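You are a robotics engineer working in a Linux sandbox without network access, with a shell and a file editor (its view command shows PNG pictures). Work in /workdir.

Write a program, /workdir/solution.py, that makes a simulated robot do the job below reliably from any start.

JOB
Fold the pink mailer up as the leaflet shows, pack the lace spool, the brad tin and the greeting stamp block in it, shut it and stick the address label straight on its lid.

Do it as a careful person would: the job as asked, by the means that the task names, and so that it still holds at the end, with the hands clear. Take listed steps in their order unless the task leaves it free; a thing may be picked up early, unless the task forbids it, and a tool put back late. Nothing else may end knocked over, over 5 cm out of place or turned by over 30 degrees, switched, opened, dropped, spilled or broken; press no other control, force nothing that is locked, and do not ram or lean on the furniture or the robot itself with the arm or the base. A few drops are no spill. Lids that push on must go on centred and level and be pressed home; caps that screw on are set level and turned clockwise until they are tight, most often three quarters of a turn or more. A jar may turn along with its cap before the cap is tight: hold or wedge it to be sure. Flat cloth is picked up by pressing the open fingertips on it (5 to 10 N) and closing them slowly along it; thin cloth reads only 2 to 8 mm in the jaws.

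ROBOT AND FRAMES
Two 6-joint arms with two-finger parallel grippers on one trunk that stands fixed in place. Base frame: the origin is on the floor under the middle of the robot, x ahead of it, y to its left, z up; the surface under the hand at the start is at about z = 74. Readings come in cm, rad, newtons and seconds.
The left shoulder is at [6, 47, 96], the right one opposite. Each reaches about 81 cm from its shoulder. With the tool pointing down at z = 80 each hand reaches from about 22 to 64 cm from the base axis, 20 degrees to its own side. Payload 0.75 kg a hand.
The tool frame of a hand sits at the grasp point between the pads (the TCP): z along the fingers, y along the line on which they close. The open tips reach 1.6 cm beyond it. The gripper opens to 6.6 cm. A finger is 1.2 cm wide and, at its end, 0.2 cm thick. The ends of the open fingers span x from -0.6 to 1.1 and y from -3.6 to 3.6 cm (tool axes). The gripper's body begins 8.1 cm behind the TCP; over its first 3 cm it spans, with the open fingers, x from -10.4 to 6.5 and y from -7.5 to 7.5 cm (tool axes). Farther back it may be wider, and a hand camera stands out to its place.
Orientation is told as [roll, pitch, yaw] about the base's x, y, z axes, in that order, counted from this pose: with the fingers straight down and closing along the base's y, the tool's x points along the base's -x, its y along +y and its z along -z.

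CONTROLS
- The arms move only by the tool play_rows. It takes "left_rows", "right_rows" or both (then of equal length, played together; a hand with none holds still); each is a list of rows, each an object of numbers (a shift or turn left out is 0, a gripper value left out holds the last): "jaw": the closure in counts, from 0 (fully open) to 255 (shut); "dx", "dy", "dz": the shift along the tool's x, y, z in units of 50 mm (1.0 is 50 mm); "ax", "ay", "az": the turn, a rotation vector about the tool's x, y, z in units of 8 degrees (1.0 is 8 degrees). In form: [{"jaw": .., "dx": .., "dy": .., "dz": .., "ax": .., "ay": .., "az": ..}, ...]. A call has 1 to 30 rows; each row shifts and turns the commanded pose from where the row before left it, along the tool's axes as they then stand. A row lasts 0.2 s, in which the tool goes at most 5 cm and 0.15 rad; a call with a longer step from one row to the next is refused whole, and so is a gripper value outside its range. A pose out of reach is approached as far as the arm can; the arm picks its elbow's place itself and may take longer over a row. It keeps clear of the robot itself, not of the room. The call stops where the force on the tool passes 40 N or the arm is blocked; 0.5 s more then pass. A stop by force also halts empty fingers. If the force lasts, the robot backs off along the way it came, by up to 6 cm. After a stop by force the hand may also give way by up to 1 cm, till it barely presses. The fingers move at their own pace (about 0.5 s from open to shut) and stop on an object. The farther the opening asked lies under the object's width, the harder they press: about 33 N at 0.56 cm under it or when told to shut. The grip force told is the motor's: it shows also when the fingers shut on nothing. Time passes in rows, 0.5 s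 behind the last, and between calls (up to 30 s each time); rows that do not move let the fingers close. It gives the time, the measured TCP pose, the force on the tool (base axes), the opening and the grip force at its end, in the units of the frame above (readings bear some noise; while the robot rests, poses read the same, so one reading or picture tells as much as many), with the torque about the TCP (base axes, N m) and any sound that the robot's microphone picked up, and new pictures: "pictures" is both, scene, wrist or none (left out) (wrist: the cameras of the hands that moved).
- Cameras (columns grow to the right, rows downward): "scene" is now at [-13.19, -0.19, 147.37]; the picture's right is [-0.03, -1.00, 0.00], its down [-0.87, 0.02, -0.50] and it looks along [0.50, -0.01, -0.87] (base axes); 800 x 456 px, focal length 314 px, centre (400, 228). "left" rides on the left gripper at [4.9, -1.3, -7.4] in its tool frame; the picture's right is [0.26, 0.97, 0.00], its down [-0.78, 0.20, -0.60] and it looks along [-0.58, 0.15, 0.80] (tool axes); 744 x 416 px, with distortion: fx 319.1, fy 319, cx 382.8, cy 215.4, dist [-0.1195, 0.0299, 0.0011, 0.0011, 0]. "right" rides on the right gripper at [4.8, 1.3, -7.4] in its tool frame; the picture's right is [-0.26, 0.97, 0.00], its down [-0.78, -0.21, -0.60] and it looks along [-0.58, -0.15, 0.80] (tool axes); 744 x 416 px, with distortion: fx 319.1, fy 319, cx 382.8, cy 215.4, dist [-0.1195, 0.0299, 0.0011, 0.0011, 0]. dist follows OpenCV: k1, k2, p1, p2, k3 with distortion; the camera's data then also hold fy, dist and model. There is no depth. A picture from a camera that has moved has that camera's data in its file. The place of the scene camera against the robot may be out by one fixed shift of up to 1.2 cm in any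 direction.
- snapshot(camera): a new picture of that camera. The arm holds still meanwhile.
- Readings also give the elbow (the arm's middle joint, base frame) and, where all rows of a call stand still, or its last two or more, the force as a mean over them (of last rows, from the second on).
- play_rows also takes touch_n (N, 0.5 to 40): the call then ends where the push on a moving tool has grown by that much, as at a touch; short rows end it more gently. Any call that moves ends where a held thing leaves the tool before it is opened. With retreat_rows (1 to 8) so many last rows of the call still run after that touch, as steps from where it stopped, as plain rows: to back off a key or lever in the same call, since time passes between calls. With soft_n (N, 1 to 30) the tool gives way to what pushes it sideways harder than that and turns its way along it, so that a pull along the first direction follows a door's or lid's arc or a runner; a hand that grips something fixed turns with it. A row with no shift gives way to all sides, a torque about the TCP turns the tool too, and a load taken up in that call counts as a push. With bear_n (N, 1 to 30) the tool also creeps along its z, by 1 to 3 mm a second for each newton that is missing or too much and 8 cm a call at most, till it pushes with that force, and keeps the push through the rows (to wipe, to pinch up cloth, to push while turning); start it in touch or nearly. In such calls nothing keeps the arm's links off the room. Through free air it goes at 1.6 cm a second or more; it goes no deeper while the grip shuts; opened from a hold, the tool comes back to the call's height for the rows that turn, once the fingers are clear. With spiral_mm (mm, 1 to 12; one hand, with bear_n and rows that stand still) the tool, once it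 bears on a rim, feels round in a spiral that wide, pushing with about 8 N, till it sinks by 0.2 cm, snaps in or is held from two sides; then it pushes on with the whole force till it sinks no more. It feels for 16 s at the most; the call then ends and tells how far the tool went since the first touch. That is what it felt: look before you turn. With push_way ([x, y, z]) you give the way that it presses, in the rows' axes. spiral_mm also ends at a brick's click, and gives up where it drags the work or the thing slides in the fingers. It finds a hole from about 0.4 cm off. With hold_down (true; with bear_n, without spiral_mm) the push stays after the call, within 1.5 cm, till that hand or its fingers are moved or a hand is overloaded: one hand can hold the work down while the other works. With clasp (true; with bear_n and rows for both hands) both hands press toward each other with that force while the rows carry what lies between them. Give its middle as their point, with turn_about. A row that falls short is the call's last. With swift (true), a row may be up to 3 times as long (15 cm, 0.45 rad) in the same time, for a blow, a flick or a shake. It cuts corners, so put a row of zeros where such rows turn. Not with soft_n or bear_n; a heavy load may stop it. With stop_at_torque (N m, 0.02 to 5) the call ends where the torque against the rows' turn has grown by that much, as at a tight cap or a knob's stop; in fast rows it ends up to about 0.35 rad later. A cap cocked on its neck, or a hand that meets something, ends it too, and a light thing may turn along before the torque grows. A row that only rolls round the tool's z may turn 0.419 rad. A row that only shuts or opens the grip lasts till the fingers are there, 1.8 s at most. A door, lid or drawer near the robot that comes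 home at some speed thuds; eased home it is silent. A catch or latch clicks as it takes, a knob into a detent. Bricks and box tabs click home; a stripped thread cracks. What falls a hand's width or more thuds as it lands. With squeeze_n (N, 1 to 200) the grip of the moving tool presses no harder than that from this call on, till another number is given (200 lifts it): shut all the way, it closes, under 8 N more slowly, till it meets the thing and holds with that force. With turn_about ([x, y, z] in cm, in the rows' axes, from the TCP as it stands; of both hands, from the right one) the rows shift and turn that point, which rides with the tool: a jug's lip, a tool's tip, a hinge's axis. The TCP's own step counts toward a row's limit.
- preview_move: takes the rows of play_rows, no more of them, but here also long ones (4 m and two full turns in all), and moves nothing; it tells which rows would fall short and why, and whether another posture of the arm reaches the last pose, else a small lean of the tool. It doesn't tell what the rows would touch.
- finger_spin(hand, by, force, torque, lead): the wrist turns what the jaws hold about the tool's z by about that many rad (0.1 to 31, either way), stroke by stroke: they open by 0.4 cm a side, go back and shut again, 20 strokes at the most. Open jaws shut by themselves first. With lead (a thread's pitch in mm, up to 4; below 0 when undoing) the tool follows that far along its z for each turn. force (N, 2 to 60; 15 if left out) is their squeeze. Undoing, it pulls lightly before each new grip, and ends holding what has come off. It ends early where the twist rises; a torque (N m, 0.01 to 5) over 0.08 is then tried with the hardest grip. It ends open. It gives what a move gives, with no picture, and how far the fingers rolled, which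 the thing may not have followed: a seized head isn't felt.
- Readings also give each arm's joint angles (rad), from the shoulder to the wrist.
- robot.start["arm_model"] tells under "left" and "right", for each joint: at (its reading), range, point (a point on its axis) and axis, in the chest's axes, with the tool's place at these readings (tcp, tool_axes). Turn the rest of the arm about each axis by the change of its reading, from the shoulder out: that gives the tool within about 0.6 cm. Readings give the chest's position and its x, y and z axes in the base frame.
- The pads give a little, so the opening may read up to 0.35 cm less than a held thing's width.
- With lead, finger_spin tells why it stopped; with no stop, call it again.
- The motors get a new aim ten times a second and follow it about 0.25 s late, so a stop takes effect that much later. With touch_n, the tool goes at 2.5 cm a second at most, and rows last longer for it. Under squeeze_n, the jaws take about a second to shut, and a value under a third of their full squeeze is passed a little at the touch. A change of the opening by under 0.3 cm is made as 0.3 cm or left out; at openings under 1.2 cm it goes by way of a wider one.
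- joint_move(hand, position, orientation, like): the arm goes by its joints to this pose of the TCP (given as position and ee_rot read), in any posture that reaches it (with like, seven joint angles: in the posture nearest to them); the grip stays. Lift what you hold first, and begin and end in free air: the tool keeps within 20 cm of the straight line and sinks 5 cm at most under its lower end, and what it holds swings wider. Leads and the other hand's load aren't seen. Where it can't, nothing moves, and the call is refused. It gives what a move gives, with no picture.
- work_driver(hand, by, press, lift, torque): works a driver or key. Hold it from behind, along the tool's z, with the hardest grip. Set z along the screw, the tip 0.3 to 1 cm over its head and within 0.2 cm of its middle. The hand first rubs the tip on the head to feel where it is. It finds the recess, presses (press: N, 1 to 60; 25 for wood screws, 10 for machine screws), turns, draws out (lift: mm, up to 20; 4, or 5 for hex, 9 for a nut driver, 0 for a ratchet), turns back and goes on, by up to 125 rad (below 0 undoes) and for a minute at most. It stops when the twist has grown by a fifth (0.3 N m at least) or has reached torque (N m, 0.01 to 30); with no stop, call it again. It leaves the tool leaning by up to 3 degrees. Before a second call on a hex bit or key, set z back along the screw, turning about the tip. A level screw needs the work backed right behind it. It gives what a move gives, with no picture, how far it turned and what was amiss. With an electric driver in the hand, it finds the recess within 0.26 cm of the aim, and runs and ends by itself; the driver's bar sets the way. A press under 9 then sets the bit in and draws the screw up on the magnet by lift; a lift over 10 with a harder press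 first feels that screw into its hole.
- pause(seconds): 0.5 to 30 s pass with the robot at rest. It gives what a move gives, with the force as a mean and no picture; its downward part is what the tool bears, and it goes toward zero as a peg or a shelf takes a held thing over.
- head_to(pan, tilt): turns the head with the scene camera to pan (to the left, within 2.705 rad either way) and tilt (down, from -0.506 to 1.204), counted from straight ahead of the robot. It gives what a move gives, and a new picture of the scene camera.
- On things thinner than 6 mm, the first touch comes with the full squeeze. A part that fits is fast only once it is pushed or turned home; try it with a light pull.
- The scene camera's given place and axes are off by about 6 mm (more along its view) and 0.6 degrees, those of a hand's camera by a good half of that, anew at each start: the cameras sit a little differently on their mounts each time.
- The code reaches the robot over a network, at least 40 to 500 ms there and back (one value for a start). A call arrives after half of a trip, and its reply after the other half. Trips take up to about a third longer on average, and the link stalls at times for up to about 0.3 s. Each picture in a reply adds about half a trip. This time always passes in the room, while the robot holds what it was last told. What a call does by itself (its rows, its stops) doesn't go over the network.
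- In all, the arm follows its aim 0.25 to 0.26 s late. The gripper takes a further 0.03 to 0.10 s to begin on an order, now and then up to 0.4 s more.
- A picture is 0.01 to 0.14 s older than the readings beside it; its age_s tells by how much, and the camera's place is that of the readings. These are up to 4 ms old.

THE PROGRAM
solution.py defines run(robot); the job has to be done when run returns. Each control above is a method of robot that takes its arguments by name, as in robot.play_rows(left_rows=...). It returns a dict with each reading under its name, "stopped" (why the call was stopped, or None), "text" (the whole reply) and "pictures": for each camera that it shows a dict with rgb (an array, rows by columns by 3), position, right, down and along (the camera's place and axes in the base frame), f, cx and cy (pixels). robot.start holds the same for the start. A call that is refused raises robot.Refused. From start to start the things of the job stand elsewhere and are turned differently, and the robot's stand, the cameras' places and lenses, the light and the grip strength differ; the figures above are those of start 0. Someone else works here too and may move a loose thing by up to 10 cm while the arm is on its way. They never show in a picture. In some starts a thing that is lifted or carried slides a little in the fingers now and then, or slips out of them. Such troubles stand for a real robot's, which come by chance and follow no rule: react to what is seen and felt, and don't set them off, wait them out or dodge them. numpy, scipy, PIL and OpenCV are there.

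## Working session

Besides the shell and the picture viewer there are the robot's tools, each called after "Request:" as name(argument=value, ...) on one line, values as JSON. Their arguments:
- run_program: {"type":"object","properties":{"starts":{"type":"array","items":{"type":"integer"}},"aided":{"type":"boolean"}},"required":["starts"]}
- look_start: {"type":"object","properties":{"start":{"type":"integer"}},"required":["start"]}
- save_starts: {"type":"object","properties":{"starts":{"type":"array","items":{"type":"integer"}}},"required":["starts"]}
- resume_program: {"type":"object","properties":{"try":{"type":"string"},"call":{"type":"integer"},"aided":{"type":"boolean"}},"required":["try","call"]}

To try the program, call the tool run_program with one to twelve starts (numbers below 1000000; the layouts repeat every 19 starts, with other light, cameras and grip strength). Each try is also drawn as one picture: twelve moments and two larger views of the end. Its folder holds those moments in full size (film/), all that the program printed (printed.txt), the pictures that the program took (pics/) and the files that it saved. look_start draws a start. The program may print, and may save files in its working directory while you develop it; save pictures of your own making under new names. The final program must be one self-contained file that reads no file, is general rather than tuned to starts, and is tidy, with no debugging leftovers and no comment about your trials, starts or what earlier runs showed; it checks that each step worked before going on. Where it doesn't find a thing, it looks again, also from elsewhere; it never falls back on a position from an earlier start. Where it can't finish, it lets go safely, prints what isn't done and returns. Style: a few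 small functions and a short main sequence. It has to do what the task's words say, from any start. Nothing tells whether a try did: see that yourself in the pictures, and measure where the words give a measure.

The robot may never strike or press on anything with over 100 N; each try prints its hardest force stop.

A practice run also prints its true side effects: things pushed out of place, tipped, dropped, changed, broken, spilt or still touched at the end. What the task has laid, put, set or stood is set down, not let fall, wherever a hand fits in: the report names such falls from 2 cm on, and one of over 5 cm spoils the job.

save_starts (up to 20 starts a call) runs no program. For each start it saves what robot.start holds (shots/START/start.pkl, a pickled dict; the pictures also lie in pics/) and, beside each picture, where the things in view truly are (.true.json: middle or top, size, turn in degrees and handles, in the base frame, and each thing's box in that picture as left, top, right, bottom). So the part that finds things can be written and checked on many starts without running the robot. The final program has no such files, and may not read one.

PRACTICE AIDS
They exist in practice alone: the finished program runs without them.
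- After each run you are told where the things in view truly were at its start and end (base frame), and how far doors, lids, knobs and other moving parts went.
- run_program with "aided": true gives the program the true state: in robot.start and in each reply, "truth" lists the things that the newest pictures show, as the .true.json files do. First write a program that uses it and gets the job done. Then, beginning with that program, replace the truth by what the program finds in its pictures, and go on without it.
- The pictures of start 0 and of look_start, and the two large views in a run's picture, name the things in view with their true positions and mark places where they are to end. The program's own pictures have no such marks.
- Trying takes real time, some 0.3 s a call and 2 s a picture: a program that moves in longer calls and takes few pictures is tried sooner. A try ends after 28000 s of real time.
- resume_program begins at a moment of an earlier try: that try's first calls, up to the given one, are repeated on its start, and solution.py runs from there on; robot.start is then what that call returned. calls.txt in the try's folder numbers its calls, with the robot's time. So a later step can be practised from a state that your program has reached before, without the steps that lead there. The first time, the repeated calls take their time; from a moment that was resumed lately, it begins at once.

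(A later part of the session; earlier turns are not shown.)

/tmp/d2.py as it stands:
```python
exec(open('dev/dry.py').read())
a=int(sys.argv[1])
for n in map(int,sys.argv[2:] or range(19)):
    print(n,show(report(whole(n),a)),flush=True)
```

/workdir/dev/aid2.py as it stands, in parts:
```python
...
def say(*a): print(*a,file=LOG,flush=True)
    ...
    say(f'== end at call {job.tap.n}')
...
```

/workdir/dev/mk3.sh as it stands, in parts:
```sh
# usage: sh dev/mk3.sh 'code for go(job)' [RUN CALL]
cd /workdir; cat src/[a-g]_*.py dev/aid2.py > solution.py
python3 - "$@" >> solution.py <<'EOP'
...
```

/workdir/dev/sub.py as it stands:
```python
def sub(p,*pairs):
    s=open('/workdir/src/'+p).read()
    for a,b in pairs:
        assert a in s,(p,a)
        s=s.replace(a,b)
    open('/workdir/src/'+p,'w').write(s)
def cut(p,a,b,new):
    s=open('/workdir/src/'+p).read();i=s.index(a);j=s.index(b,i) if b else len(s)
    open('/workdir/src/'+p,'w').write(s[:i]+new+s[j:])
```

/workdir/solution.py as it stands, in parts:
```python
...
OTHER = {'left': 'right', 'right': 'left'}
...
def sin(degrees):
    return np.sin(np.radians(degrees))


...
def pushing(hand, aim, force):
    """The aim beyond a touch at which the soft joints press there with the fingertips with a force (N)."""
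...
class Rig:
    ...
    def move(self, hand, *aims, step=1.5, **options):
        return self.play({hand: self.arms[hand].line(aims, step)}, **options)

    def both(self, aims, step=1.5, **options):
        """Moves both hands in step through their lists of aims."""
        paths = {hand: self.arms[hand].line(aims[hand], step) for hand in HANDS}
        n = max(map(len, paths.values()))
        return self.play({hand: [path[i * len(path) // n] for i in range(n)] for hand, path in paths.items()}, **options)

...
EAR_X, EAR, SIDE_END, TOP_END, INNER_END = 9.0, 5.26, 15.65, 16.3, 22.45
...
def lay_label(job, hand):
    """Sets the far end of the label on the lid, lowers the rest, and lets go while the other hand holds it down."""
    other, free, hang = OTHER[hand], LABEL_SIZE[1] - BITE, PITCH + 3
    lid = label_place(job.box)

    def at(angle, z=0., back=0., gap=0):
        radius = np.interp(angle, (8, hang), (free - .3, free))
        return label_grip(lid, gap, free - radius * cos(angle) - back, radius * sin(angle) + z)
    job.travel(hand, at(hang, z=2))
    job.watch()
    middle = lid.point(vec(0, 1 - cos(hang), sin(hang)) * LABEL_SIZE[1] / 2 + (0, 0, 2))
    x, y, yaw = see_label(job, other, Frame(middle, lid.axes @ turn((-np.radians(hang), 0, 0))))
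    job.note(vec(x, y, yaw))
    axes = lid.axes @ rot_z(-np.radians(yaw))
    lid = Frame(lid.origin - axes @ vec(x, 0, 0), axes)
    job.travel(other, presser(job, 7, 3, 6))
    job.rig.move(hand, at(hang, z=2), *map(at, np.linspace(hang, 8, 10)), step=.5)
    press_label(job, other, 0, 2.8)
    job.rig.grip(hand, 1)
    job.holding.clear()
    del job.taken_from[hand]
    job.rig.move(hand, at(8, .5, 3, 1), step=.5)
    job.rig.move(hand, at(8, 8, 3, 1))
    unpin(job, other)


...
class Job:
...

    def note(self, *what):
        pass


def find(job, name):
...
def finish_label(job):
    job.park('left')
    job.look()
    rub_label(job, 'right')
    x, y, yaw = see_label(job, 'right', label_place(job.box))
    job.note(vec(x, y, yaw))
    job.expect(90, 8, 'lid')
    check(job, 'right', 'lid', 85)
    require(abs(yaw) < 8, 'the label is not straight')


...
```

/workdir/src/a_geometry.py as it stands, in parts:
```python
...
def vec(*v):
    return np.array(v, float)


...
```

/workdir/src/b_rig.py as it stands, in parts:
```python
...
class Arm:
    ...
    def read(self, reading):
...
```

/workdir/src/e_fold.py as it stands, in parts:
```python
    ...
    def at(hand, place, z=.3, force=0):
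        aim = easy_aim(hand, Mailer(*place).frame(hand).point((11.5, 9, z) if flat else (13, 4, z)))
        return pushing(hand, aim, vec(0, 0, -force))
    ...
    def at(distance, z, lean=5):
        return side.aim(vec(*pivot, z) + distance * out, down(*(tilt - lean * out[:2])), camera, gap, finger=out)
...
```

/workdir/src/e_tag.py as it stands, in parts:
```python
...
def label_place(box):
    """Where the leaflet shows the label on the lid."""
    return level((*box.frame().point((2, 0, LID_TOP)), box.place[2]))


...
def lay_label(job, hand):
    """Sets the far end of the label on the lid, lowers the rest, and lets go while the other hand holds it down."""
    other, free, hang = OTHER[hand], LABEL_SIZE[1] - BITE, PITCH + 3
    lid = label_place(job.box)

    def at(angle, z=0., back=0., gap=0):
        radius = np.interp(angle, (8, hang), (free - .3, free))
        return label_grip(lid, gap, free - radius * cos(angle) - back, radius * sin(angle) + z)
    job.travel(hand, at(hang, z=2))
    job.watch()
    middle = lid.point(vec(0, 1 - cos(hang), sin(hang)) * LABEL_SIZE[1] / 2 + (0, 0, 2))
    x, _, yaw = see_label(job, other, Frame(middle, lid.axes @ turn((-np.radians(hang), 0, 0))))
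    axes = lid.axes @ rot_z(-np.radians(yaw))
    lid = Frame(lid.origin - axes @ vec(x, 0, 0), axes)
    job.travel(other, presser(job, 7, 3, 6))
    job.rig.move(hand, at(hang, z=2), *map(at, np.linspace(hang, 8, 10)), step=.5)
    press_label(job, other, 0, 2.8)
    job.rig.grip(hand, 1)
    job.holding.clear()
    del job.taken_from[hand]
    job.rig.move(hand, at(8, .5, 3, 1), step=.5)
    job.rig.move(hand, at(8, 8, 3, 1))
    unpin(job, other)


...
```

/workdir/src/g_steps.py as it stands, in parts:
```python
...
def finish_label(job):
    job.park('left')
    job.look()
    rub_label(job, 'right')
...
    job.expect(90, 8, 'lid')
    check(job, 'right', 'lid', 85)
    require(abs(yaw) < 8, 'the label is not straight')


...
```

```bash
cd /workdir && d=$(ls -dt runs/*_start* | head -1); sh /tmp/c.sh $d; grep -E "glance|^!!|^==|slip|block\[|tin\[|lower_lid|press_lid" $d/out.txt | cut -c1-170 | head -70
```

```text
#### runs/092_start33
[11@298] !! simulated slip stamp block
[11@302] !! packing the stamp block: the stamp block has slipped from the fingers
[12@318] !! packing the brad tin: the fingers missed the brad tin
[12@333] !! simulated slip brad tin
== end at call 474 ['[-0.12 -0.44  0.  ]', '[-0.48  0.6   2.5 ]']
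== 11 packing the stamp block from call 273
  285 glance stamp block [0.3 -0.2 0 180.5]
  287 glance brad tin [0.3 -0.1 0 92]
  289 glance lace spool [0.3 -0.3 0 -88]
  291 glance stamp block [0.3 -0.3 0 179]
295 pack.pick l [28.7 -0.2 12.1] e[-0.2 0.1 0.2] F[-1 1 -4] w4.3/15 |  block[37.8 29 86 -93]t1 
296 tr l [25.9 -2.2 12.3] e[-0.1 -0.2 -0.1] F[-1 -1 2] w4.3/15 |  block[35.7 26.2 86.1 -89]t0 
298 pack.stow l [0.1 -2.3 9.8] e[0.1 -0.2 0.3] F[8 -4 0] w4.3/15 |  block[35.7 0.4 83.6 -89]t1 
!! simulated slip stamp block
299 holds.grip l [0 -2.3 9.8] e[0 -0.2 0.3] F[5 -3 1] w6.6 |  block[35.8 0.4 74.2 -89]t0 
!! packing the stamp block: the stamp block has slipped from the fingers
  310 glance stamp block [0.3 -0.3 0 180.5]
== 12 packing the brad tin from call 310
  313 glance brad tin [0.3 -0.2 0 92]
  315 glance brad tin [0.3 -0.2 0 92]
316 pack.pick l [24.5 -5.5 3.9] e[0 0 -0.1] F[0 0 1] w6.0 |  tin[36.3 29.2 74.4 -94]t0 
317 pack.pick l [24.5 -5.6 0.8] e[0 -0.1 -0.1] F[0 1 2] w6.0 |  tin[38.6 31.6 74.4 -95]t0 
!! packing the brad tin: the fingers missed the brad tin
  326 glance brad tin False
  328 glance brad tin [0.3 -0.2 0 95]
  330 glance brad tin [0.3 -0.2 0 95]
!! simulated slip brad tin
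336 pack.pick l [31.1 1 12.2] e[-0.1 0.2 0.2] F[0 1 -4] w3.9/15 |  tin[38.9 31.4 85.9 -96]t1 
337 tr l [25.9 -2 12.3] e[-0.1 0 -0.1] F[-1 0 2] w3.9/14 |  tin[35.9 26.3 86 -95]t0 
339 pack.stow l [-3.5 1.1 9.7] e[0 -0.3 0.3] F[8 -4 -1] w3.9/15 |  tin[39 -3.2 83.4 -95]t0 
340 pack.stow l [-3.6 1 1.7] e[-0.1 -0.4 0.1] F[-1 0 2] w3.9/14 |  tin[39 -3.3 75.4 -95]t0 
341 pack.stow l [-3.5 1 0.6] e[-0.1 -0.4 0] F[6 -3 2] w3.9/14 |  tin[39 -3.2 74.4 -95]t0 
342 stow.grip l [-3.7 1.2 0.6] e[-0.2 -0.2 0.1] F[0 0 2] w5.0 |  box[37.7 0.1 -89 0] tin[39 -3.4 74.2 -95]t0 block[35.7 0.2 74.2 -88]t0 
== 13 packing the lace spool from call 343
  346 glance lace spool [0.3 -0.2 0 -88]
  348 glance lace spool [0.3 -0.3 0 -88]
== 14 the tuck flap from call 359
366 hold_front.grip l [4.1 -5.8 4.2] e[0.2 -0.2 -0.3] F[0 -1 2] w0.2 |  box[37.5 0.2 -88 0] spool[38.8 3.4 74.4 14]t0 tin[38.9 -3.2 74.4 -94]t0 block[35.4 0.3 74.4 -86]t0
373 fold_tuck_flap.twist_tuck r [5.4 2.3 16.5] e[-0.2 -0.5 0.1] F[3 -5 2] w0.2 | l=4 rlw=-10 tf=104 box[37.5 0.4 -88 0] spool[38.8 3.6 74.2 14]t0 tin[38.9 -3.1 74.2 -94]t
375 fold_tuck_flap.twist_tuck r [5.5 2.8 19.2] e[-0.1 -0.4 0] F[-1 -1 0] w0.2 | l=2 rlw=-1 tf=53 block[35.4 0.4 74.4 -86]t0 
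== 15 the right wing from call 379
388 fold_wing.release l [4.3 -5.7 4.4] e[0 -0.1 0.2] F[-4 2 -5] w0.2 |  box[37.2 0.4 -88 1] spool[38.5 3.6 74.4 14]t1 tin[38.6 -3.1 74.4 -95]t1 block[35.2 0.5 74.6 -87]t1
389 release.grip l [4.3 -5.7 4.7] e[-0.1 -0.1 0.5] F[-2 3 -2] w2.7 |  box[37.2 0.4 -89 0] spool[38.5 3.5 74.2 14]t0 tin[38.6 -3.2 74.2 -95]t0 block[35.2 0.4 74.2 -87]t0 
== 16 the left wing from call 394
400 hold_front.grip r [3.9 -6 4.5] e[0 -0.3 0] F[1 1 6] w0.2 |  spool[38.3 3.5 74.2 13]t0 tin[38.4 -3.2 74.2 -94]t0 
410 fold_wing.release r [4 -5.8 4.6] e[-0.1 0 0.1] F[1 0 -4] w0.2 |  box[37 0.5 -89 1] spool[38.3 3.6 74.4 14]t1 block[35 0.5 74.4 -87]t1 
== 17 shutting the lid from call 416
422 shut_lid.lower_lid r [0.7 1.4 14.3] e[-0.1 -0.2 0.7] F[3 0 10] w4.5/4 | l=14 tf=115 
423 shut_lid.lower_lid r [0.2 -2.1 8.3] e[-0.5 -0.4 0.3] F[-1 0 4] w4.6 | l=66 tf=111 box[37.9 0.9 -89 0] spool[39 4.5 74.2 13]t0 tin[39.2 -2.5 74.2 -95]t0 block[35.6 1.3
424 shut_lid.lower_lid r [0.3 -2.2 7.8] e[-0.5 -0.4 0.2] F[-1 1 4] w4.6 | l=69 
425 shut_lid.press_lid r [1.4 -3.9 6.5] e[-0.3 0.6 1.4] F[2 0 19] w6.6 | l=92 tf=88 box[36.3 0.1 -89 0] spool[37.7 3.6 74.2 13]t0 tin[37.9 -3.5 74.2 -94]t0 block[34.2 0.3
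426 shut_lid.press_lid r [1.4 -3.9 6.5] e[-0.7 0.8 2.2] F[1 1 22] w6.6 |  
427 press_lid.wait |  
428 shut_lid.press_lid r [0.9 -4.2 10.7] e[-0.1 -0.1 0] F[0 0 -3] w6.6 |  
== 18 the label from call 431
  433 glance label [0.3 -0.2 0 360]
  439 glance label False
== 19 pressing the label on from call 451
461 finish_label.rub_label r [-0.2 -3.4 8] e[-0.2 -0.2 0] F[0 0 -4] w0.0 |  box[36.5 0.5 -90 0] tin[38.1 -3 74.2 -95]t0 label[36.5 -1.5 80.4 -89]t2 
468 rub_label.press_label r [-0.3 3.1 6.8] e[-0.7 0.2 1.5] F[7 -5 18] w0.0 |  spool[38.2 4.5 74.2 13]t0 block[34.6 1.2 74.2 -88]t0 
== end at call 474
```

```bash
cd /workdir && python3 - <<'E'
exec(open('dev/sub.py').read())
sub('f_job.py',("""
    def note(self, *what):
        pass
""",""))
sub('e_tag.py',("    job.note(vec(x, y, yaw))\n",""),("    x, y, yaw = see_label(job, other,","    x, _, yaw = see_label(job, other,"))
sub('g_steps.py',("    job.note(vec(x, y, yaw))\n",""),("    x, y, yaw = see_label(job, 'right', label_place(job.box))","    *_, yaw = see_label(job, 'right', label_place(job.box))"))
s=open('dev/aid2.py').read()
s+='''_see_label=see_label
def see_label(*a):
    r=_see_label(*a);say('  note',r);return r
'''
open('dev/aid2.py','w').write(s)
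E
sed -n 70,200p src/d_sight.py; cat src/e_fold.py
```

```text
        drop = pink[:, 4:-6] - pink[:, 6:-4]
        merit = np.minimum(drop, .05) * (votes[:, 1:-9] > .3) * (votes[:, 10:] < -.3) + .01 * drop
        best = np.clip((merit * np.exp(-.5 * (steps[5:-5] / reach) ** 2)).argmax(1), 1, 2 * reach - 1)
        rows = np.flatnonzero(outer & (merit[np.arange(len(best)), best] > .012))
        near = np.clip(best[rows, None] + np.arange(-2, 3), 0, 2 * reach)
        weights = np.maximum(drop[rows[:, None], near], 0) ** 2
        offsets = (weights * near).sum(1) / weights.sum(1) - reach
        return Edges(rows, points[rows] + offsets[:, None] * normals[rows], normals[rows], outer.sum())

    def misses(self, box, edges):
        return ((self.rim(box)[edges.rows, 0] - edges.pixels) * edges.normals).sum(1)


Edges = namedtuple('Edges', 'rows pixels normals expected')


def sample(image, pixels):
    return map_coordinates(image, [pixels[..., 1], pixels[..., 0]], order=1, output=np.float32)


def squared_slope(rgb, blur):
    """The slope of a picture's brightness as complex numbers, squared so that both signs of a line count alike."""
    light = cv2.GaussianBlur(np.log(rgb + 10), (0, 0), blur)
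    return ((np.gradient(light, axis=1) + 1j * np.gradient(light, axis=0)) ** 2).mean(2)


def agreement(views, box):
    """The share of the mailer's silhouette, where that can be seen, that lies on colour edges."""
    edges = [view.edges(box, 4) for view in views]
    hits = sum((abs(view.misses(box, found)) < 2.5).sum() for view, found in zip(views, edges))
    return hits / max(40, sum(found.expected for found in edges))


def search_mailer(views, box, span, spins):
    """Tries the mailer, folded as it is, at all places and turns about its last one; gives the best of them."""
    grid = np.mgrid[-span:span + 1, -span:span + 1, :1].reshape(3, -1).T
    inner = {name: .85 * rim[::4, 0] + .15 * rim[:, 0].mean(0) for name, rim in RIMS.items()}
    trials = []
    for spin in spins:
        points = np.vstack(box.changed((), vec(0, 0, spin)).faces(inner, views[0].camera.origin)) + grid[:, None]
        votes = sum(sample(view.votes, view.pixels(points)) for view in views)
        score = np.minimum(votes, 3 * votes).sum(1)
        trials.append((score.max(), *grid[score.argmax(), :2], spin))
    return box.changed((), vec(*max(trials)[1:]))


def fit_mailer(views, box, spreads):
    """Fits the mailer's place and angles to the views: first by area, then by edges. Spreads tell how unsure the angles are."""
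    names = list(spreads)
    scale = vec(1.5, 1.5, 5, *spreads.values())
    axes, unknown = np.eye(len(scale)), np.flatnonzero(scale > 5)

    def merit(x, *outlined):
        trial = box.changed(names, x * scale)
        area = sum(view.votes[view.silhouette(trial) > 0].sum() for view in views)
        return area + 30 * sum(view.outline_match(trial, name) for view in views for name in outlined) - 60 * x @ x

    def settle(start, reach):
        edges = [view.edges(box.changed(names, start * scale), reach) for view in views]

        def misses(x):
            trial = box.changed(names, x * scale)
            pixels = [view.misses(trial, found) / max(1, reach / 4) for view, found in zip(views, edges)]
            return np.concatenate(pixels + [x[:3], ((x - start) * scale)[3:] / 2])
        return least_squares(misses, start, loss='cauchy', f_scale=1.2, max_nfev=5).x
    x = np.zeros(len(scale))
    for steps in (np.linspace(-2, 2, 9), (-.5, -.25, 0, .25, .5)):
        for i in 0, 1, 2, *unknown:
            x = max((x + step * axes[i] for step in steps), key=merit)
    x = settle(settle(x, 12), 8)
    for i in unknown:
        x = max((x + (step - x[i]) * axes[i] for step in np.arange(-3, 3, 1.5 / scale[i])), key=lambda x: merit(x, names[i - 3]))
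    return box.changed(names, settle(settle(x, 5), 4) * scale)


def refit_mailer(views, box, spreads):
    """Fits the mailer; where it agrees badly, also with its creases loosened and as if it had been moved."""
    fits = [fit_mailer(views, box, spreads)]
    if agreement(views, fits[0]) < .85:
        fits.append(fit_mailer(views, box, {name: max(spread, 10) for name, spread in spreads.items()}))
    if agreement(views, fits[-1]) < .7:
        fits.append(fit_mailer(views, search_mailer(views, fits[0], 12, range(-32, 33, 8)), spreads))
    return max(fits, key=lambda fit: agreement(views, fit) + .08 * (fit is fits[0]))


def calibrate(arms, views, guess):
    """Finds how the joints and cameras of both arms are off, and where the blank lies, from many views of it."""
    blank = search_mailer(views, guess, 16, range(-72, 73, 8))
    scale = np.concatenate([[3, 3, 10], *[np.repeat([.04, .007, .3, .007, .25], [6, 6, 3, 3, 3])] * 2])

    def apply(x):
        for arm, values in zip(arms, (x * scale)[3:].reshape(2, -1)):
            arm.offset, arm.flex, arm.mount, arm.shift = np.split(values, [6, 12, 18])
        for view in views:
            view.locate()
        return blank.changed((), x * scale)

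    def misses(x, edges, reach):
        rim = np.vstack(apply(x).faces(RIMS, views[0].camera.origin))[:, 0]
        return np.concatenate([((view.pixels(rim[found.rows]) - found.pixels) * found.normals).sum(1) * 2 / reach
                               for view, found in zip(views, edges)] + [x])
    edges = [view.edges(fit_mailer([view], search_mailer([view], blank, 7, range(-9, 10, 3)), {}), 8) for view in views]
    x = np.zeros(len(scale))
    for reach in (16, 8, 4, 4):
        x = least_squares(misses, x, args=(edges, reach), loss='soft_l1', f_scale=.7, max_nfev=8).x
        edges = [view.edges(apply(x), reach) for view in views]
    found = apply(x)
    if sum(agreement([view], found) < .6 for view in views) > 2:
        apply(0 * x)
        raise Failed('the views of the blank do not agree')
    return found


# ---------------------------------------------------------------- folding

def slide(job, goal):
    """Slides the blank over the table to goal (x, y, yaw) under the fingertips of both hands."""
    start, flat = job.box.place, job.box.angles['right back ear'] + job.box.angles['left back ear'] < 10

    def at(hand, place, z=.3, force=0):
        aim = easy_aim(hand, Mailer(*place).frame(hand).point((11.5, 9, z) if flat else (13, 4, z)))
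        return pushing(hand, aim, vec(0, 0, -force))
    for hand in HANDS:
        job.approach(hand, at(hand, start, 3))
    job.rig.both({hand: [at(hand, start), at(hand, start, force=8)] for hand in HANDS}, step=.5)
    job.rig.both({hand: [at(hand, start + (goal - start) * t, force=9) for t in np.linspace(.2, 1, 5)] for hand in HANDS}, step=1)
    for _ in range(3):
        lag = {hand: (at(hand, goal).p - arm.true_pose()[0])[:2] for hand, arm in job.rig.arms.items()}
        if max(np.hypot(*v) for v in lag.values()) < .4:
            break
        job.rig.both({hand: [shifted(arm.aim, *lag[hand].clip(-2, 2))] for hand, arm in job.rig.arms.items()}, step=.7)
    here = {hand: Aim(*arm.true_pose(), 0) for hand, arm in job.rig.arms.items()}
    job.rig.both({hand: [aim, shifted(aim, z=2.5)] for hand, aim in here.items()})
    job.box.place = (start + 3 * goal) / 4


def pin(job, hand, u=7., y=2.8, lean=35, force=(0, 0, -16)):
    """Pins the blank to the table with the fingertips."""
    side = job.box.frame(hand)
    over, touch = (side.aim(tip, down(x=-lean, y=max(0, 4 * y - 16)), (-1, 0, 0), 0) for tip in ((u, max(y, -2.5), 2.5), (u, y, .4)))
    job.approach(hand, over)
    job.rig.move(hand, touch, pushing(hand, touch, side.axes @ force), step=.7)
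    return touch


def unpin(job, hand):
    """Takes the load off the fingertips where they stand and lifts them."""
    here = Aim(*job.rig.arms[hand].true_pose(), job.rig.arms[hand].aim.gap)
    job.rig.move(hand, here, shifted(here, z=1), shifted(here, *vec(0, 0, 1) - 5 * here.R[:, 2]), step=1)


def let_go(job, hand, gap=None, rise=3.):
    """Opens the fingers, if asked, and draws them back along their length."""
    if gap is not None:
        job.rig.grip(hand, gap)
    job.rig.move(hand, drawn_back(job.rig.arms[hand].aim, rise))


def hook(job, hand, pivot, out, camera, tilt=(0, 0), gap=OPEN):
    """Gives aims for the outer fingertip of a hand, by its distance from a crease and its height."""
    side, out = job.box.frame(hand), vec(*out, 0)

    def at(distance, z, lean=5):
        return side.aim(vec(*pivot, z) + distance * out, down(*(tilt - lean * out[:2])), camera, gap, finger=out)
    return at, side.axes @ -out


def pry(job, hand, crease, length, angle=55, force=7, pinned=None):
    """Lifts the edge of a flat panel with the friction of a fingertip, far enough for it to stay off the table."""
    at, inward = hook(job, hand, *crease)
    arm = job.rig.arms[hand]

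    def astray(aim):
        p, R = arm.true_pose()
        tip = vec(.25, -np.sign(aim.R[:, 1] @ inward) * OPEN / 2, 1.6)
        return p + R @ tip - aim.p - aim.R @ tip
    job.travel(hand, at(length + 1, 2))
    job.rig.move(hand, at(length + 1, -.5), step=.7)
    table = astray(at(length + 1, 0))[2]
    job.rig.move(hand, at(length + 1, table - .2), pushing(hand, at(length - .4, table - .2), 6 * inward), step=.4)
    edge = astray(at(length, 0))
    arc = [pushing(hand, shifted(at(length * cos(a), length * sin(a)), *edge),
                   force * vec(*inward[:2] * cos(a), -sin(a)) + .3 * force * vec(*inward[:2] * sin(a), cos(a)) * min(1, a / 15))
           for a in range(0, angle + 1, 3)]
    if pinned:
        brace = pushing(OTHER[hand], pinned, vec(0, 0, -20) - .5 * force * inward)
        require(job.rig.both({hand: arc[:1], OTHER[hand]: [brace]}, step=1.2), 'the hands do not brace the blank')
    job.rig.move(hand, *arc, step=.6)
    paths = {hand: [at(length + 1.5, length * sin(angle))]}
    if pinned:
        job.rig.both({**paths, OTHER[hand]: [pushing(OTHER[hand], pinned, vec(0, 0, -16))]})
    else:
        job.rig.move(hand, *paths[hand])


def fold_flat(job, hand, crease, length, angle, force, last=170, dwell=3, roll=.2):
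    """Goes under an edge that stands at some angle and folds the panel right over; it springs back to about upright."""
    at, inward = hook(job, hand, *crease)
    radius = .72 * length

    def behind(a):
        if a < 90:
            return at(length * cos(a), max(.7, length * sin(a) + radius - length))
        return at(radius * cos(a), .4 + (radius - .4) * sin(a), 5 + roll * (a - 90))

    def against(a):
        return pushing(hand, behind(a), force * vec(*inward[:2] * sin(a), cos(a)))
    job.travel(hand, shifted(behind(angle), *-inward))
    job.rig.move(hand, behind(angle), *map(against, np.linspace(angle + 10, last - 20, 10)), step=.8)
    job.rig.move(hand, against(last - 10), against(last), step=.15)
    job.rig.wait(dwell)
    job.rig.move(hand, *map(behind, range(last - 15, 89, -15)), at(1.5, radius), at(2.5, length + 2))


def sweep_front_ear(job, hand, last=120, dwell=3):
    """Sweeps a front ear round its upright crease, far enough for it to spring back to nearly square."""
    side = job.box.frame(hand)

    def at(angle, z=3.8, radius=3.7):
        return side.aim((EAR_X - .8 + radius * cos(angle), radius * sin(angle) - HALF_DEPTH, z), down(x=-20), (0, -1, 0), 0)

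    def against(angle):
        return pushing(hand, at(angle), side.axes @ vec(-3.5 * sin(angle), 3.5 * cos(angle), 0))
    first = job.box.angles[hand + ' front ear'] - 50
    job.travel(hand, at(first))
    job.rig.move(hand, *map(against, np.linspace(first + 25, last, 14)), step=.8)
    job.rig.wait(dwell)
    job.rig.move(hand, *map(at, np.linspace(last - 20, 50, 4)), at(50, z=8))


def ear_grip(job, hand, wall, slant, gap=0):
    """The aim for fingers that hold a back ear at some slant, with the back wall at an angle."""
    ear = job.box.panel(hand + ' back ear', hand, {'back wall': wall, hand + ' back ear': 90})
    return ear.aim((EAR_X + 3.2, 9.2, 0), (-cos(slant), -sin(slant), 0), (-sin(slant), cos(slant), 0), gap)


def swing_back_wall(job, hand, slant, first, last, lift=0, bear=0):
    """Turns the back wall by its ear from one angle to another, with forces along the way and downward."""
    def aim(a):
        force = job.box.frame().axes @ vec(0, -lift * sin(a + 42), lift * cos(a + 42) - bear)
        return pushing(hand, ear_grip(job, hand, a, slant), force)
    job.rig.move(hand, *map(aim, np.linspace(first, last, 10)), step=.8)


def crease_back_wall(job, hand):
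    """Lifts the back wall by its ear as far as the hand can follow, and eases it back."""
    first = job.box.angles['back wall']
    slant = np.interp(first, (0, 25), (20, 26))
    job.travel(hand, ear_grip(job, hand, first, slant, 3.5))
    job.rig.grip(hand, 0)
    swing_back_wall(job, hand, slant, first, slant + 43, lift=4)
    job.rig.wait(5)
    swing_back_wall(job, hand, slant, slant + 38, slant + 10)
    let_go(job, hand, 2.5, rise=5)


def raise_back_wall(job, hand):
    """Brings the creased back wall upright and goes on holding it by its ear, pressed onto the table."""
    first, other = job.box.angles['back wall'], OTHER[hand]
    job.travel(hand, raised(hand, drawn_back(ear_grip(job, hand, first, 52, 3), 5), 0))
    job.rig.move(hand, ear_grip(job, hand, first, 52, 3))
    require(job.rig.grip(hand, 0) > .1, 'the fingers missed the ear')
    swing_back_wall(job, hand, 52, first, 55, bear=5)
    unpin(job, other)
    job.park(other)
    swing_back_wall(job, hand, 52, 55, 78, bear=12)
    swing_back_wall(job, hand, 52, 79, 87, bear=4)


def trim_back_wall(job, hand):
    """Holds the back wall just short of upright, where the sides clear both the lid and the ears."""
    for _ in range(5):
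        job.look()
        miss, floor = 88 - job.box.angles['back wall'], job.box.frame()
        if abs(miss) < 1:
            return
        job.rig.move(hand, turned(job.rig.arms[hand].aim, floor.point((0, HALF_DEPTH, 0)), floor.axes[:, 0], miss), step=.3)
    raise Failed('the back wall does not stay upright')


def tipped(job, hand, aim, angle):
    """An aim of the hand that holds the box, with the box tipped over its edge on that hand's side."""
    side = job.box.frame(hand)
    return turned(aim, side.point((HALF_WIDTH, 0, 0)), SIGN[hand] * side.axes[:, 1], angle)


def square_front_wall(job, hand):
    """Pushes the front wall in till its ears rest on the floor."""
    side = job.box.frame(hand)
    behind, against = (side.aim((3.5, y, 5), down(x=-20, y=15), (-1, -.3, 0), 0) for y in (-8.5, -6.15))
    job.travel(hand, behind)
    job.rig.move(hand, pushing(hand, against, side.axes @ vec(0, 3, 0)), behind, step=.5)


def raise_side(job, hand):
    """Gets a finger behind the edge of a side, which the other hand lifts by tipping the box, and bends the side up."""
    side, holder = job.box.frame(hand), OTHER[hand]
    level = job.rig.arms[holder].aim

    def at(angle, tip, out=0., z=0.):
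        edge = vec(2 * HALF_WIDTH * cos(tip) - HALF_WIDTH + SIDE * cos(angle), -1.5,
                   2 * HALF_WIDTH * sin(tip) + SIDE * sin(angle))
        return side.aim(edge + (out, 0, z - 2.5), down(x=-22), (1, 0, 0), 0)
    job.travel(hand, at(15, 15, 1.8, 5))
    job.rig.move(holder, *(tipped(job, holder, level, tip) for tip in (5, 10, 16)), step=.6)
    job.rig.move(hand, at(15, 15, 1.3, -2))
    job.rig.move(hand, at(25, 15, .1), at(35, 15), at(42, 15), step=.6)
    tips = np.linspace(14, 0, 10)
    job.rig.play({hand: [at(52 - 2 / 3 * tip, tip) for tip in tips],
                  holder: [tipped(job, holder, level, 1.07 * tip) for tip in tips]})
    job.rig.move(hand, *(at(angle, 0) for angle in range(55, 96, 5)), step=1)
    job.rig.move(hand, *(at(angle, 0) for angle in range(85, 40, -10)), at(45, 0, 2))


def roll_side(job, hand):
    """Pushes a side upright, rolls its inner half over the ears and pinches that in till the tabs are in their slots."""
    side = job.box.frame(hand)

    def at(u, z, gap, lean=4, force=(0, 0, 0)):
        aim = side.aim((u, -.5, z), down(x=-lean, y=10), (0, 1, 0), gap, finger=(-1, 0, 0))
        return pushing(hand, aim, side.axes @ force)

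    def rising(a, out=0.):
        return at(HALF_WIDTH + SIDE * cos(a) + .9 + out, SIDE * sin(a) - 2.8, np.interp(a, (45, 80), (0, OPEN)), force=(-2, 0, 0))

    def rolling(a):
        radius = np.interp(a, (0, 85, 160), (3.9, 3.4, 5.5))
        u, z = 9 - radius * sin(a) + .45 * min(0, cos(a)), 6.4 + radius * cos(a)
        gap = min(np.interp(a, (110, 135), (11.3, 9.6)) - u, OPEN)
        return at(u, z, gap, np.interp(a, (120, 160), (4, 0)), vec(-cos(min(a, 90)), 0, -1.1 * sin(min(a, 90))) * 19 / radius)
    first = job.box.angles[hand + ' outer wall'] - 5
    job.travel(hand, rising(first, 1.5))
    job.rig.move(hand, *map(rising, np.linspace(first + 6, 90, 7)), step=1)
    job.rig.move(hand, *map(rolling, range(5, 96, 10)), step=.8)
    job.rig.move(hand, *map(rolling, range(100, 161, 5)), step=.5)
    clicks = job.rig.clicks
    for _ in range(4):
        job.rig.move(hand, at(8.3, 1.2, 1.4, lean=0), at(8.9, 1.2, 0, lean=0), step=.2)
        job.rig.move(hand, at(8.9, 1.4, 0, 0, (0, 0, -26)), step=.3)
        if job.rig.clicks > clicks:
            job.rig.move(hand, at(8.9, 1.4, 0, 0), step=.5)
        job.rig.grip(hand, 2)
        job.rig.move(hand, at(8, 1.4, 2, lean=0), step=.5)
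        if job.rig.clicks > clicks:
            break
    top = side.aim((8.8, -1.5, 6.7), down(y=5), (0, 1, 0), 0)
    job.rig.move(hand, at(7.5, 8, 3, lean=0), shifted(top, z=1.3))
    job.rig.move(hand, top, pushing(hand, top, vec(0, 0, -14)), top, shifted(top, z=2), step=.4)
    return job.rig.clicks > clicks


def side_grip(box, hand, gap=0):
    return box.frame(hand).aim((EAR_X, -2.6, 3), down(), (0, 1, 0), gap)


def hold_side(job, hand):
    """Takes the box by a finished side."""
    job.approach(hand, side_grip(job.box, hand, 3))
    job.rig.grip(hand, 0)
    job.rig.move(hand, pushing(hand, side_grip(job.box, hand), vec(0, 0, -4)), step=.3)


def draw_box(job, hand):
    """Draws the box, by the side that a hand holds, to its working place."""
    job.rig.move(hand, side_grip(job.box, hand), side_grip(Mailer(*job.place), hand), step=.8)
    job.box.place = job.place.copy()
    job.rig.move(hand, pushing(hand, side_grip(job.box, hand), vec(0, 0, -4)), step=.3)


SIDE = INNER_END + .25 - HALF_WIDTH
FRONT_EDGE = (-3.5, -HALF_DEPTH), (0, -1), (1, 0, 0)
FRONT_CREASE = (3.5, -HALF_DEPTH), (0, -1), (-1, 0, 0), (-35, 0)
EAR_EDGE = (EAR_X, 7.6), (1, 0), (0, -1, 0), (0, 5)
EAR_CREASE = (EAR_X, 8), (1, 0), (0, -1, 0), (-25, 0), 0
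```

```bash
cd /workdir && python3 - <<'E'
exec(open('dev/sub.py').read())
s=open('src/e_fold.py').read()
i=s.index('\n\nSIDE = INNER_END');consts=s[i+2:].strip('\n');s=s[:i].rstrip('\n')+'\n'
s=s.replace("folding\n\ndef slide","folding\n\n"+consts+"\n\n\ndef slide")
a=s.index('def raise_side');b=s.index('def roll_side')
s=s[:a]+s[a:b].replace('level','resting')+s[b:]
open('src/e_fold.py','w').write(s)
sub('e_fold.py',("""    paths = {hand: [at(length + 1.5, length * sin(angle))]}
    if pinned:
        job.rig.both({**paths, OTHER[hand]: [pushing(OTHER[hand], pinned, vec(0, 0, -16))]})
    else:
        job.rig.move(hand, *paths[hand])
""","""    away = at(length + 1.5, length * sin(angle))
    if pinned:
        job.rig.both({hand: [away], OTHER[hand]: [pushing(OTHER[hand], pinned, vec(0, 0, -16))]})
    else:
        job.rig.move(hand, away)
"""))
E
cat src/[a-h]_*.py > solution.py; python3 -m pyflakes solution.py 2>&1 | head; python3 -c "compile(open('solution.py').read(),'s','exec')"; grep -n "note\|#" solution.py | grep -v "# -----"; wc solution.py; awk 'length>135' solution.py | wc -l; python3 /tmp/d2.py 0 3 2>&1 | cut -c1-300; cp solution.py /tmp/final_093.py
```

```text
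python3.13: No module named pyflakes
1325:        """Tells whether a hand sees a thing within span cm of a place, and notes where."""
 1598  8966 71516 solution.py
0
3 2r pry deck=1.1; 2r fold_flat* fw=0.8; 3l pin* fw=0.6; 3r sweep_front_ear* rfe=1.1; 4r fold_flat* rbe=0.8; 5l sweep_front_ear* lfe=0.5; 6l pry other=0.9; 6l fold_flat* lbe=0.8; 10l hold_side* low=1.0,liw=1.0,lwt=1.2; 11l lookout* tf=1.0; 14l hold_front* lfe=1.0,low=1.0,lwt=0.6,liw=0.6; 15r pinch_w
```

Request:
run_program(starts=[57,58,59,60,61,62,63,64,65,66,69,72])

```text
start 57: the program ran to its end; ended at 1102 s after 473 calls; force stops 1, the hardest at 44 N; side effects: none; picture: runs/093_start57/film.png
truly, at the start (base frame, cm): pink mailer middle [31.5, -7.0, 74.1], turned -54.0 degrees; lace spool middle [28.0, 34.5, 75.3], turned 88.0 degrees; pink mailer inside top [31.9, -6.8, 74.3], turned -54.0 degrees; brad tin middle [27.6, 25.1, 75.3], turned -92.0 degrees; greeting stamp block middle [32.8, 29.6, 75.3], turned -92.0 degrees; address label middle [39.6, 29.4, 82.0], turned -92.0 degrees; pink mailer left outer wall middle [24.1, 3.0, 74.1], turned to -0.0 degrees (shut 90.0, open 0.0); pink mailer left back ear middle [31.7, 7.4, 74.1], turned to 0.0 degrees (shut 90.0, open 0.0); pink mailer left wall top middle [22.1, 5.8, 74.1], turned to 0.0 degrees (shut 90.0, open 0.0); pink mailer back wall middle [38.6, -1.8, 74.1], turned to -0.0 degrees (shut 90.0, open 0.0); pink mailer left inner wall middle [20.0, 8.6, 74.1], turned to 0.0 degrees (shut 90.0, open 0.0); pink mailer front wall middle [24.5, -12.2, 74.1], turned to 0.0 degrees (shut 90.0, open 0.0); pink mailer left lid wing middle [39.4, 11.8, 74.1], turned to 0.0 degrees (shut 90.0, open 0.0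); pink mailer lid middle [45.6, 3.3, 74.1], turned to -0.0 degrees (shut 90.0, open 0.0); pink mailer right back ear middle [45.3, -11.1, 74.1], turned to 0.0 degrees (shut 90.0, open 0.0); pink mailer right outer wall middle [39.0, -17.1, 74.1], turned to -0.0 degrees (shut 90.0, open 0.0)
truly, at the end (base frame, cm): address label middle [39.4, -2.4, 80.4], turned -87.0 degrees; pink mailer right wall top middle [39.5, -9.8, 80.5], turned to 87.1 degrees (shut 90.0, open 0.0); label feeder middle [43.8, 29.2, 78.2], turned -92.0 degrees; pink mailer left wall top middle [38.9, 8.2, 80.5], turned to 87.0 degrees (shut 90.0, open 0.0); pink mailer right outer wall middle [39.5, -10.2, 77.3], turned to 89.6 degrees (shut 90.0, open 0.0); pink mailer right inner wall middle [39.5, -9.5, 77.4], turned to 92.2 degrees (shut 90.0, open 0.0); pink mailer right lid wing middle [39.5, -8.5, 77.9], turned to 102.9 degrees (shut 90.0, open 0.0); brown project board middle [37.7, 29.4, 74.2], turned -92.0 degrees; pink mailer left outer wall middle [38.9, 8.5, 77.3], turned to 89.6 degrees (shut 90.0, open 0.0); pink mailer left inner wall middle [38.9, 7.8, 77.4], turned to 92.4 degrees (shut 90.0, open 0.0); pink mailer left lid wing middle [39.0, 6.9, 78.0], turned to 102.9 degrees (shut 90.0, open 0.0); pink mailer lid middle [39.2, -0.8, 80.2], turned to 91.5 degrees (shut 90.0, open 0.0); pink t-shirt middle [45.8, -40.4, 77.3], its own corners (two of the hem, then the upper outer ends) [[43.4, -43.3, 74.1], [44.4, -37.4, 74.1], [42.8, -31.5, 74.1], [50.4, -45.0, 74.1]], the middle of its top edge [47.2, -37.7, 80.0], 19% lying open; pink mailer front wall middle [33.5, -1.0, 77.3], turned to 89.4 degrees (shut 90.0, open 0.0); pink mailer tuck flap middle [33.8, -1.0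, 77.2], turned to 88.1 degrees (shut 90.0, open 0.0); brick chimney middle [45.5, 41.5, 75.7], turned -82.0 degrees
truly, parts that move: pink mailer left outer wall turns from 90 (shut) to 0 (open) degrees: -0 at the start, -0 to 90.4 on the way, 89.6 at the end; pink mailer left back ear turns from 90 (shut) to 0 (open) degrees: 0 at the start, 0 to 157.5 on the way, 89.5 at the end; pink mailer left wall top turns from 90 (shut) to 0 (open) degrees: 0 at the start, 0 to 97.9 on the way, 87 at the end; pink mailer back wall turns from 90 (shut) to 0 (open) degrees: -0 at the start, -0 to 91.2 on the way, 90.9 at the end; pink mailer left inner wall turns from 90 (shut) to 0 (open) degrees: 0 at the start, 0 to 107 on the way, 92.4 at the end; pink mailer front wall turns from 90 (shut) to 0 (open) degrees: 0 at the start, 0 to 156.1 on the way, 89.4 at the end; pink mailer left lid wing turns from 90 (shut) to 0 (open) degrees: 0 at the start, 0 to 172 on the way, 102.9 at the end; pink mailer lid turns from 90 (shut) to 0 (open) degrees: -0 at the start, -1.1 to 91.5 on the way, 91.5 at the end
packing the brad tin: the fingers missed the brad tin
The mailer is folded, packed, shut and labelled.

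start 58: the program ran to its end; ended at 1146 s after 454 calls; force stops 1, the hardest at 58 N; side effects: none; picture: runs/093_start58/film.png
truly, at the start (base frame, cm): pink mailer middle [33.2, -6.1, 74.1], turned -127.0 degrees; lace spool middle [30.2, 33.8, 75.3], turned 86.0 degrees; pink mailer inside top [33.5, -6.4, 74.3], turned -127.0 degrees; brad tin middle [29.5, 24.4, 75.3], turned -94.0 degrees; greeting stamp block middle [34.8, 28.7, 75.3], turned -94.0 degrees; address label middle [41.7, 28.2, 82.0], turned -94.0 degrees; pink mailer left front ear middle [33.3, 8.3, 74.1], turned to -0.0 degrees (shut 90.0, open 0.0); pink mailer left outer wall middle [40.8, 3.8, 74.1], turned to -0.0 degrees (shut 90.0, open 0.0); pink mailer left wall top middle [42.9, 6.6, 74.1], turned to 0.0 degrees (shut 90.0, open 0.0); pink mailer front wall middle [26.2, -0.8, 74.1], turned to 0.0 degrees (shut 90.0, open 0.0); pink mailer left inner wall middle [45.0, 9.3, 74.1], turned to 0.0 degrees (shut 90.0, open 0.0); pink mailer left back ear middle [47.1, -2.3, 74.1], turned to 0.0 degrees (shut 90.0, open 0.0); pink mailer back wall middle [40.2, -11.5, 74.1], turned to -0.0 degrees (shut 90.0, open 0.0); pink mailer right outer wall middle [25.6, -16.1, 74.1], turned to -0.0 degrees (shut 90.0, open 0.0); pink mailer left lid wing middle [53.5, -8.4, 74.1], turned to 0.0 degrees (shut 90.0, open 0.0); pink mailer lid middle [47.0, -16.7, 74.1], turned to -0.0 degrees (shut 90.0, open 0.0)
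truly, at the end (base frame, cm): address label middle [38.0, -2.4, 80.4], turned -90.0 degrees; pink mailer right wall top middle [37.7, -9.4, 80.5], turned to 90.0 degrees (shut 90.0, open 0.0); label feeder middle [45.8, 27.9, 78.2], turned -94.0 degrees; pink mailer left wall top middle [38.0, 8.6, 80.5], turned to 81.5 degrees (shut 90.0, open 0.0); pink mailer right outer wall middle [37.7, -9.7, 77.3], turned to 89.6 degrees (shut 90.0, open 0.0); brown project board middle [39.7, 28.3, 74.2], turned -94.0 degrees; pink mailer right inner wall middle [37.7, -9.0, 77.4], turned to 89.4 degrees (shut 90.0, open 0.0); pink mailer left outer wall middle [38.0, 9.0, 77.3], turned to 89.6 degrees (shut 90.0, open 0.0); pink mailer right lid wing middle [37.8, -8.1, 77.9], turned to 102.9 degrees (shut 90.0, open 0.0); pink mailer left inner wall middle [38.0, 8.3, 77.5], turned to 97.8 degrees (shut 90.0, open 0.0); pink mailer left lid wing middle [38.1, 7.3, 78.0], turned to 102.9 degrees (shut 90.0, open 0.0); pink t-shirt middle [45.8, -40.4, 77.3], its own corners (two of the hem, then the upper outer ends) [[43.4, -43.3, 74.1], [44.4, -37.4, 74.1], [42.8, -31.5, 74.1], [50.4, -45.0, 74.1]], the middle of its top edge [47.2, -37.7, 80.0], 19% lying open; pink mailer lid middle [37.9, -0.4, 80.2], turned to 91.5 degrees (shut 90.0, open 0.0); brick chimney middle [45.5, 41.5, 75.7], turned -82.0 degrees; pink mailer tuck flap middle [32.5, -0.3, 77.2], turned to 88.1 degrees (shut 90.0, open 0.0); pink mailer front wall middle [32.2, -0.3, 77.3], turned to 89.4 degrees (shut 90.0, open 0.0)
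truly, parts that move: pink mailer left front ear turns from 90 (shut) to 0 (open) degrees: -0 at the start, -61 to 148.9 on the way, 89.5 at the end; pink mailer left outer wall turns from 90 (shut) to 0 (open) degrees: -0 at the start, -0 to 90.4 on the way, 89.6 at the end; pink mailer left wall top turns from 90 (shut) to 0 (open) degrees: 0 at the start, 0 to 98.2 on the way, 81.5 at the end; pink mailer front wall turns from 90 (shut) to 0 (open) degrees: 0 at the start, 0 to 155.6 on the way, 89.4 at the end; pink mailer left inner wall turns from 90 (shut) to 0 (open) degrees: 0 at the start, 0 to 110.5 on the way, 97.8 at the end; pink mailer left back ear turns from 90 (shut) to 0 (open) degrees: 0 at the start, 0 to 155.3 on the way, 89.5 at the end; pink mailer back wall turns from 90 (shut) to 0 (open) degrees: -0 at the start, -0 to 91.2 on the way, 90.9 at the end; pink mailer right outer wall turns from 90 (shut) to 0 (open) degrees: -0 at the start, -0 to 90.4 on the way, 89.6 at the end
The mailer is folded, packed, shut and labelled.

start 59: the program ran to its end; ended at 1103 s after 453 calls; force stops 0; side effects: none; picture: runs/093_start59/film.png
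truly, at the start (base frame, cm): pink mailer middle [28.0, -4.6, 74.1], turned -65.0 degrees; lace spool middle [35.7, 33.5, 75.3], turned 82.0 degrees; pink mailer inside top [28.3, -4.4, 74.3], turned -65.0 degrees; brad tin middle [34.3, 24.2, 75.3], turned -98.0 degrees; greeting stamp block middle [40.0, 28.2, 75.3], turned -98.0 degrees; address label middle [46.8, 27.2, 82.0], turned -98.0 degrees; pink mailer back wall middle [36.0, -0.9, 74.1], turned to -0.0 degrees (shut 90.0, open 0.0); pink mailer left back ear middle [31.0, 9.5, 74.1], turned to 0.0 degrees (shut 90.0, open 0.0); pink mailer lid middle [43.8, 2.7, 74.1], turned to -0.0 degrees (shut 90.0, open 0.0); pink mailer left lid wing middle [39.4, 12.3, 74.1], turned to 0.0 degrees (shut 90.0, open 0.0); pink mailer left outer wall middle [22.7, 6.8, 74.1], turned to -0.0 degrees (shut 90.0, open 0.0); pink mailer left wall top middle [21.3, 9.9, 74.1], turned to 0.0 degrees (shut 90.0, open 0.0); pink mailer right back ear middle [40.6, -11.4, 74.1], turned to 0.0 degrees (shut 90.0, open 0.0); pink mailer right lid wing middle [48.2, -6.9, 74.1], turned to 0.0 degrees (shut 90.0, open 0.0); pink mailer tuck flap middle [51.3, 6.1, 74.1], turned to -0.0 degrees (shut 90.0, open 0.0); pink mailer left inner wall middle [19.9, 13.0, 74.1], turned to 0.0 degrees (shut 90.0, open 0.0)
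truly, at the end (base frame, cm): pink mailer middle [39.1, 0.5, 74.1], turned -90.0 degrees; address label middle [39.2, -1.4, 80.4], turned -90.0 degrees; pink mailer left wall top middle [39.0, 9.5, 80.5], turned to 81.3 degrees (shut 90.0, open 0.0); pink mailer right wall top middle [39.1, -8.5, 80.5], turned to 81.0 degrees (shut 90.0, open 0.0); pink mailer left outer wall middle [39.0, 9.9, 77.3], turned to 89.6 degrees (shut 90.0, open 0.0); label feeder middle [50.8, 26.6, 78.2], turned -98.0 degrees; pink mailer left inner wall middle [39.1, 9.1, 77.5], turned to 98.0 degrees (shut 90.0, open 0.0); pink mailer right outer wall middle [39.1, -8.8, 77.3], turned to 89.6 degrees (shut 90.0, open 0.0); pink mailer left lid wing middle [39.2, 8.2, 78.0], turned to 103.0 degrees (shut 90.0, open 0.0); pink mailer right inner wall middle [39.1, -8.1, 77.5], turned to 98.2 degrees (shut 90.0, open 0.0); brown project board middle [44.7, 27.5, 74.2], turned -98.0 degrees; pink mailer right lid wing middle [39.2, -7.2, 77.9], turned to 102.9 degrees (shut 90.0, open 0.0); pink t-shirt middle [45.8, -40.4, 77.3], its own corners (two of the hem, then the upper outer ends) [[43.4, -43.3, 74.1], [44.4, -37.4, 74.1], [42.8, -31.5, 74.1], [50.4, -45.0, 74.1]], the middle of its top edge [47.2, -37.7, 80.0], 19% lying open; pink mailer lid middle [39.1, 0.5, 80.2], turned to 91.5 degrees (shut 90.0, open 0.0); brick chimney middle [45.5, 41.5, 75.7], turned -82.0 degrees; pink mailer front wall middle [33.4, 0.5, 77.3], turned to 89.4 degrees (shut 90.0, open 0.0)
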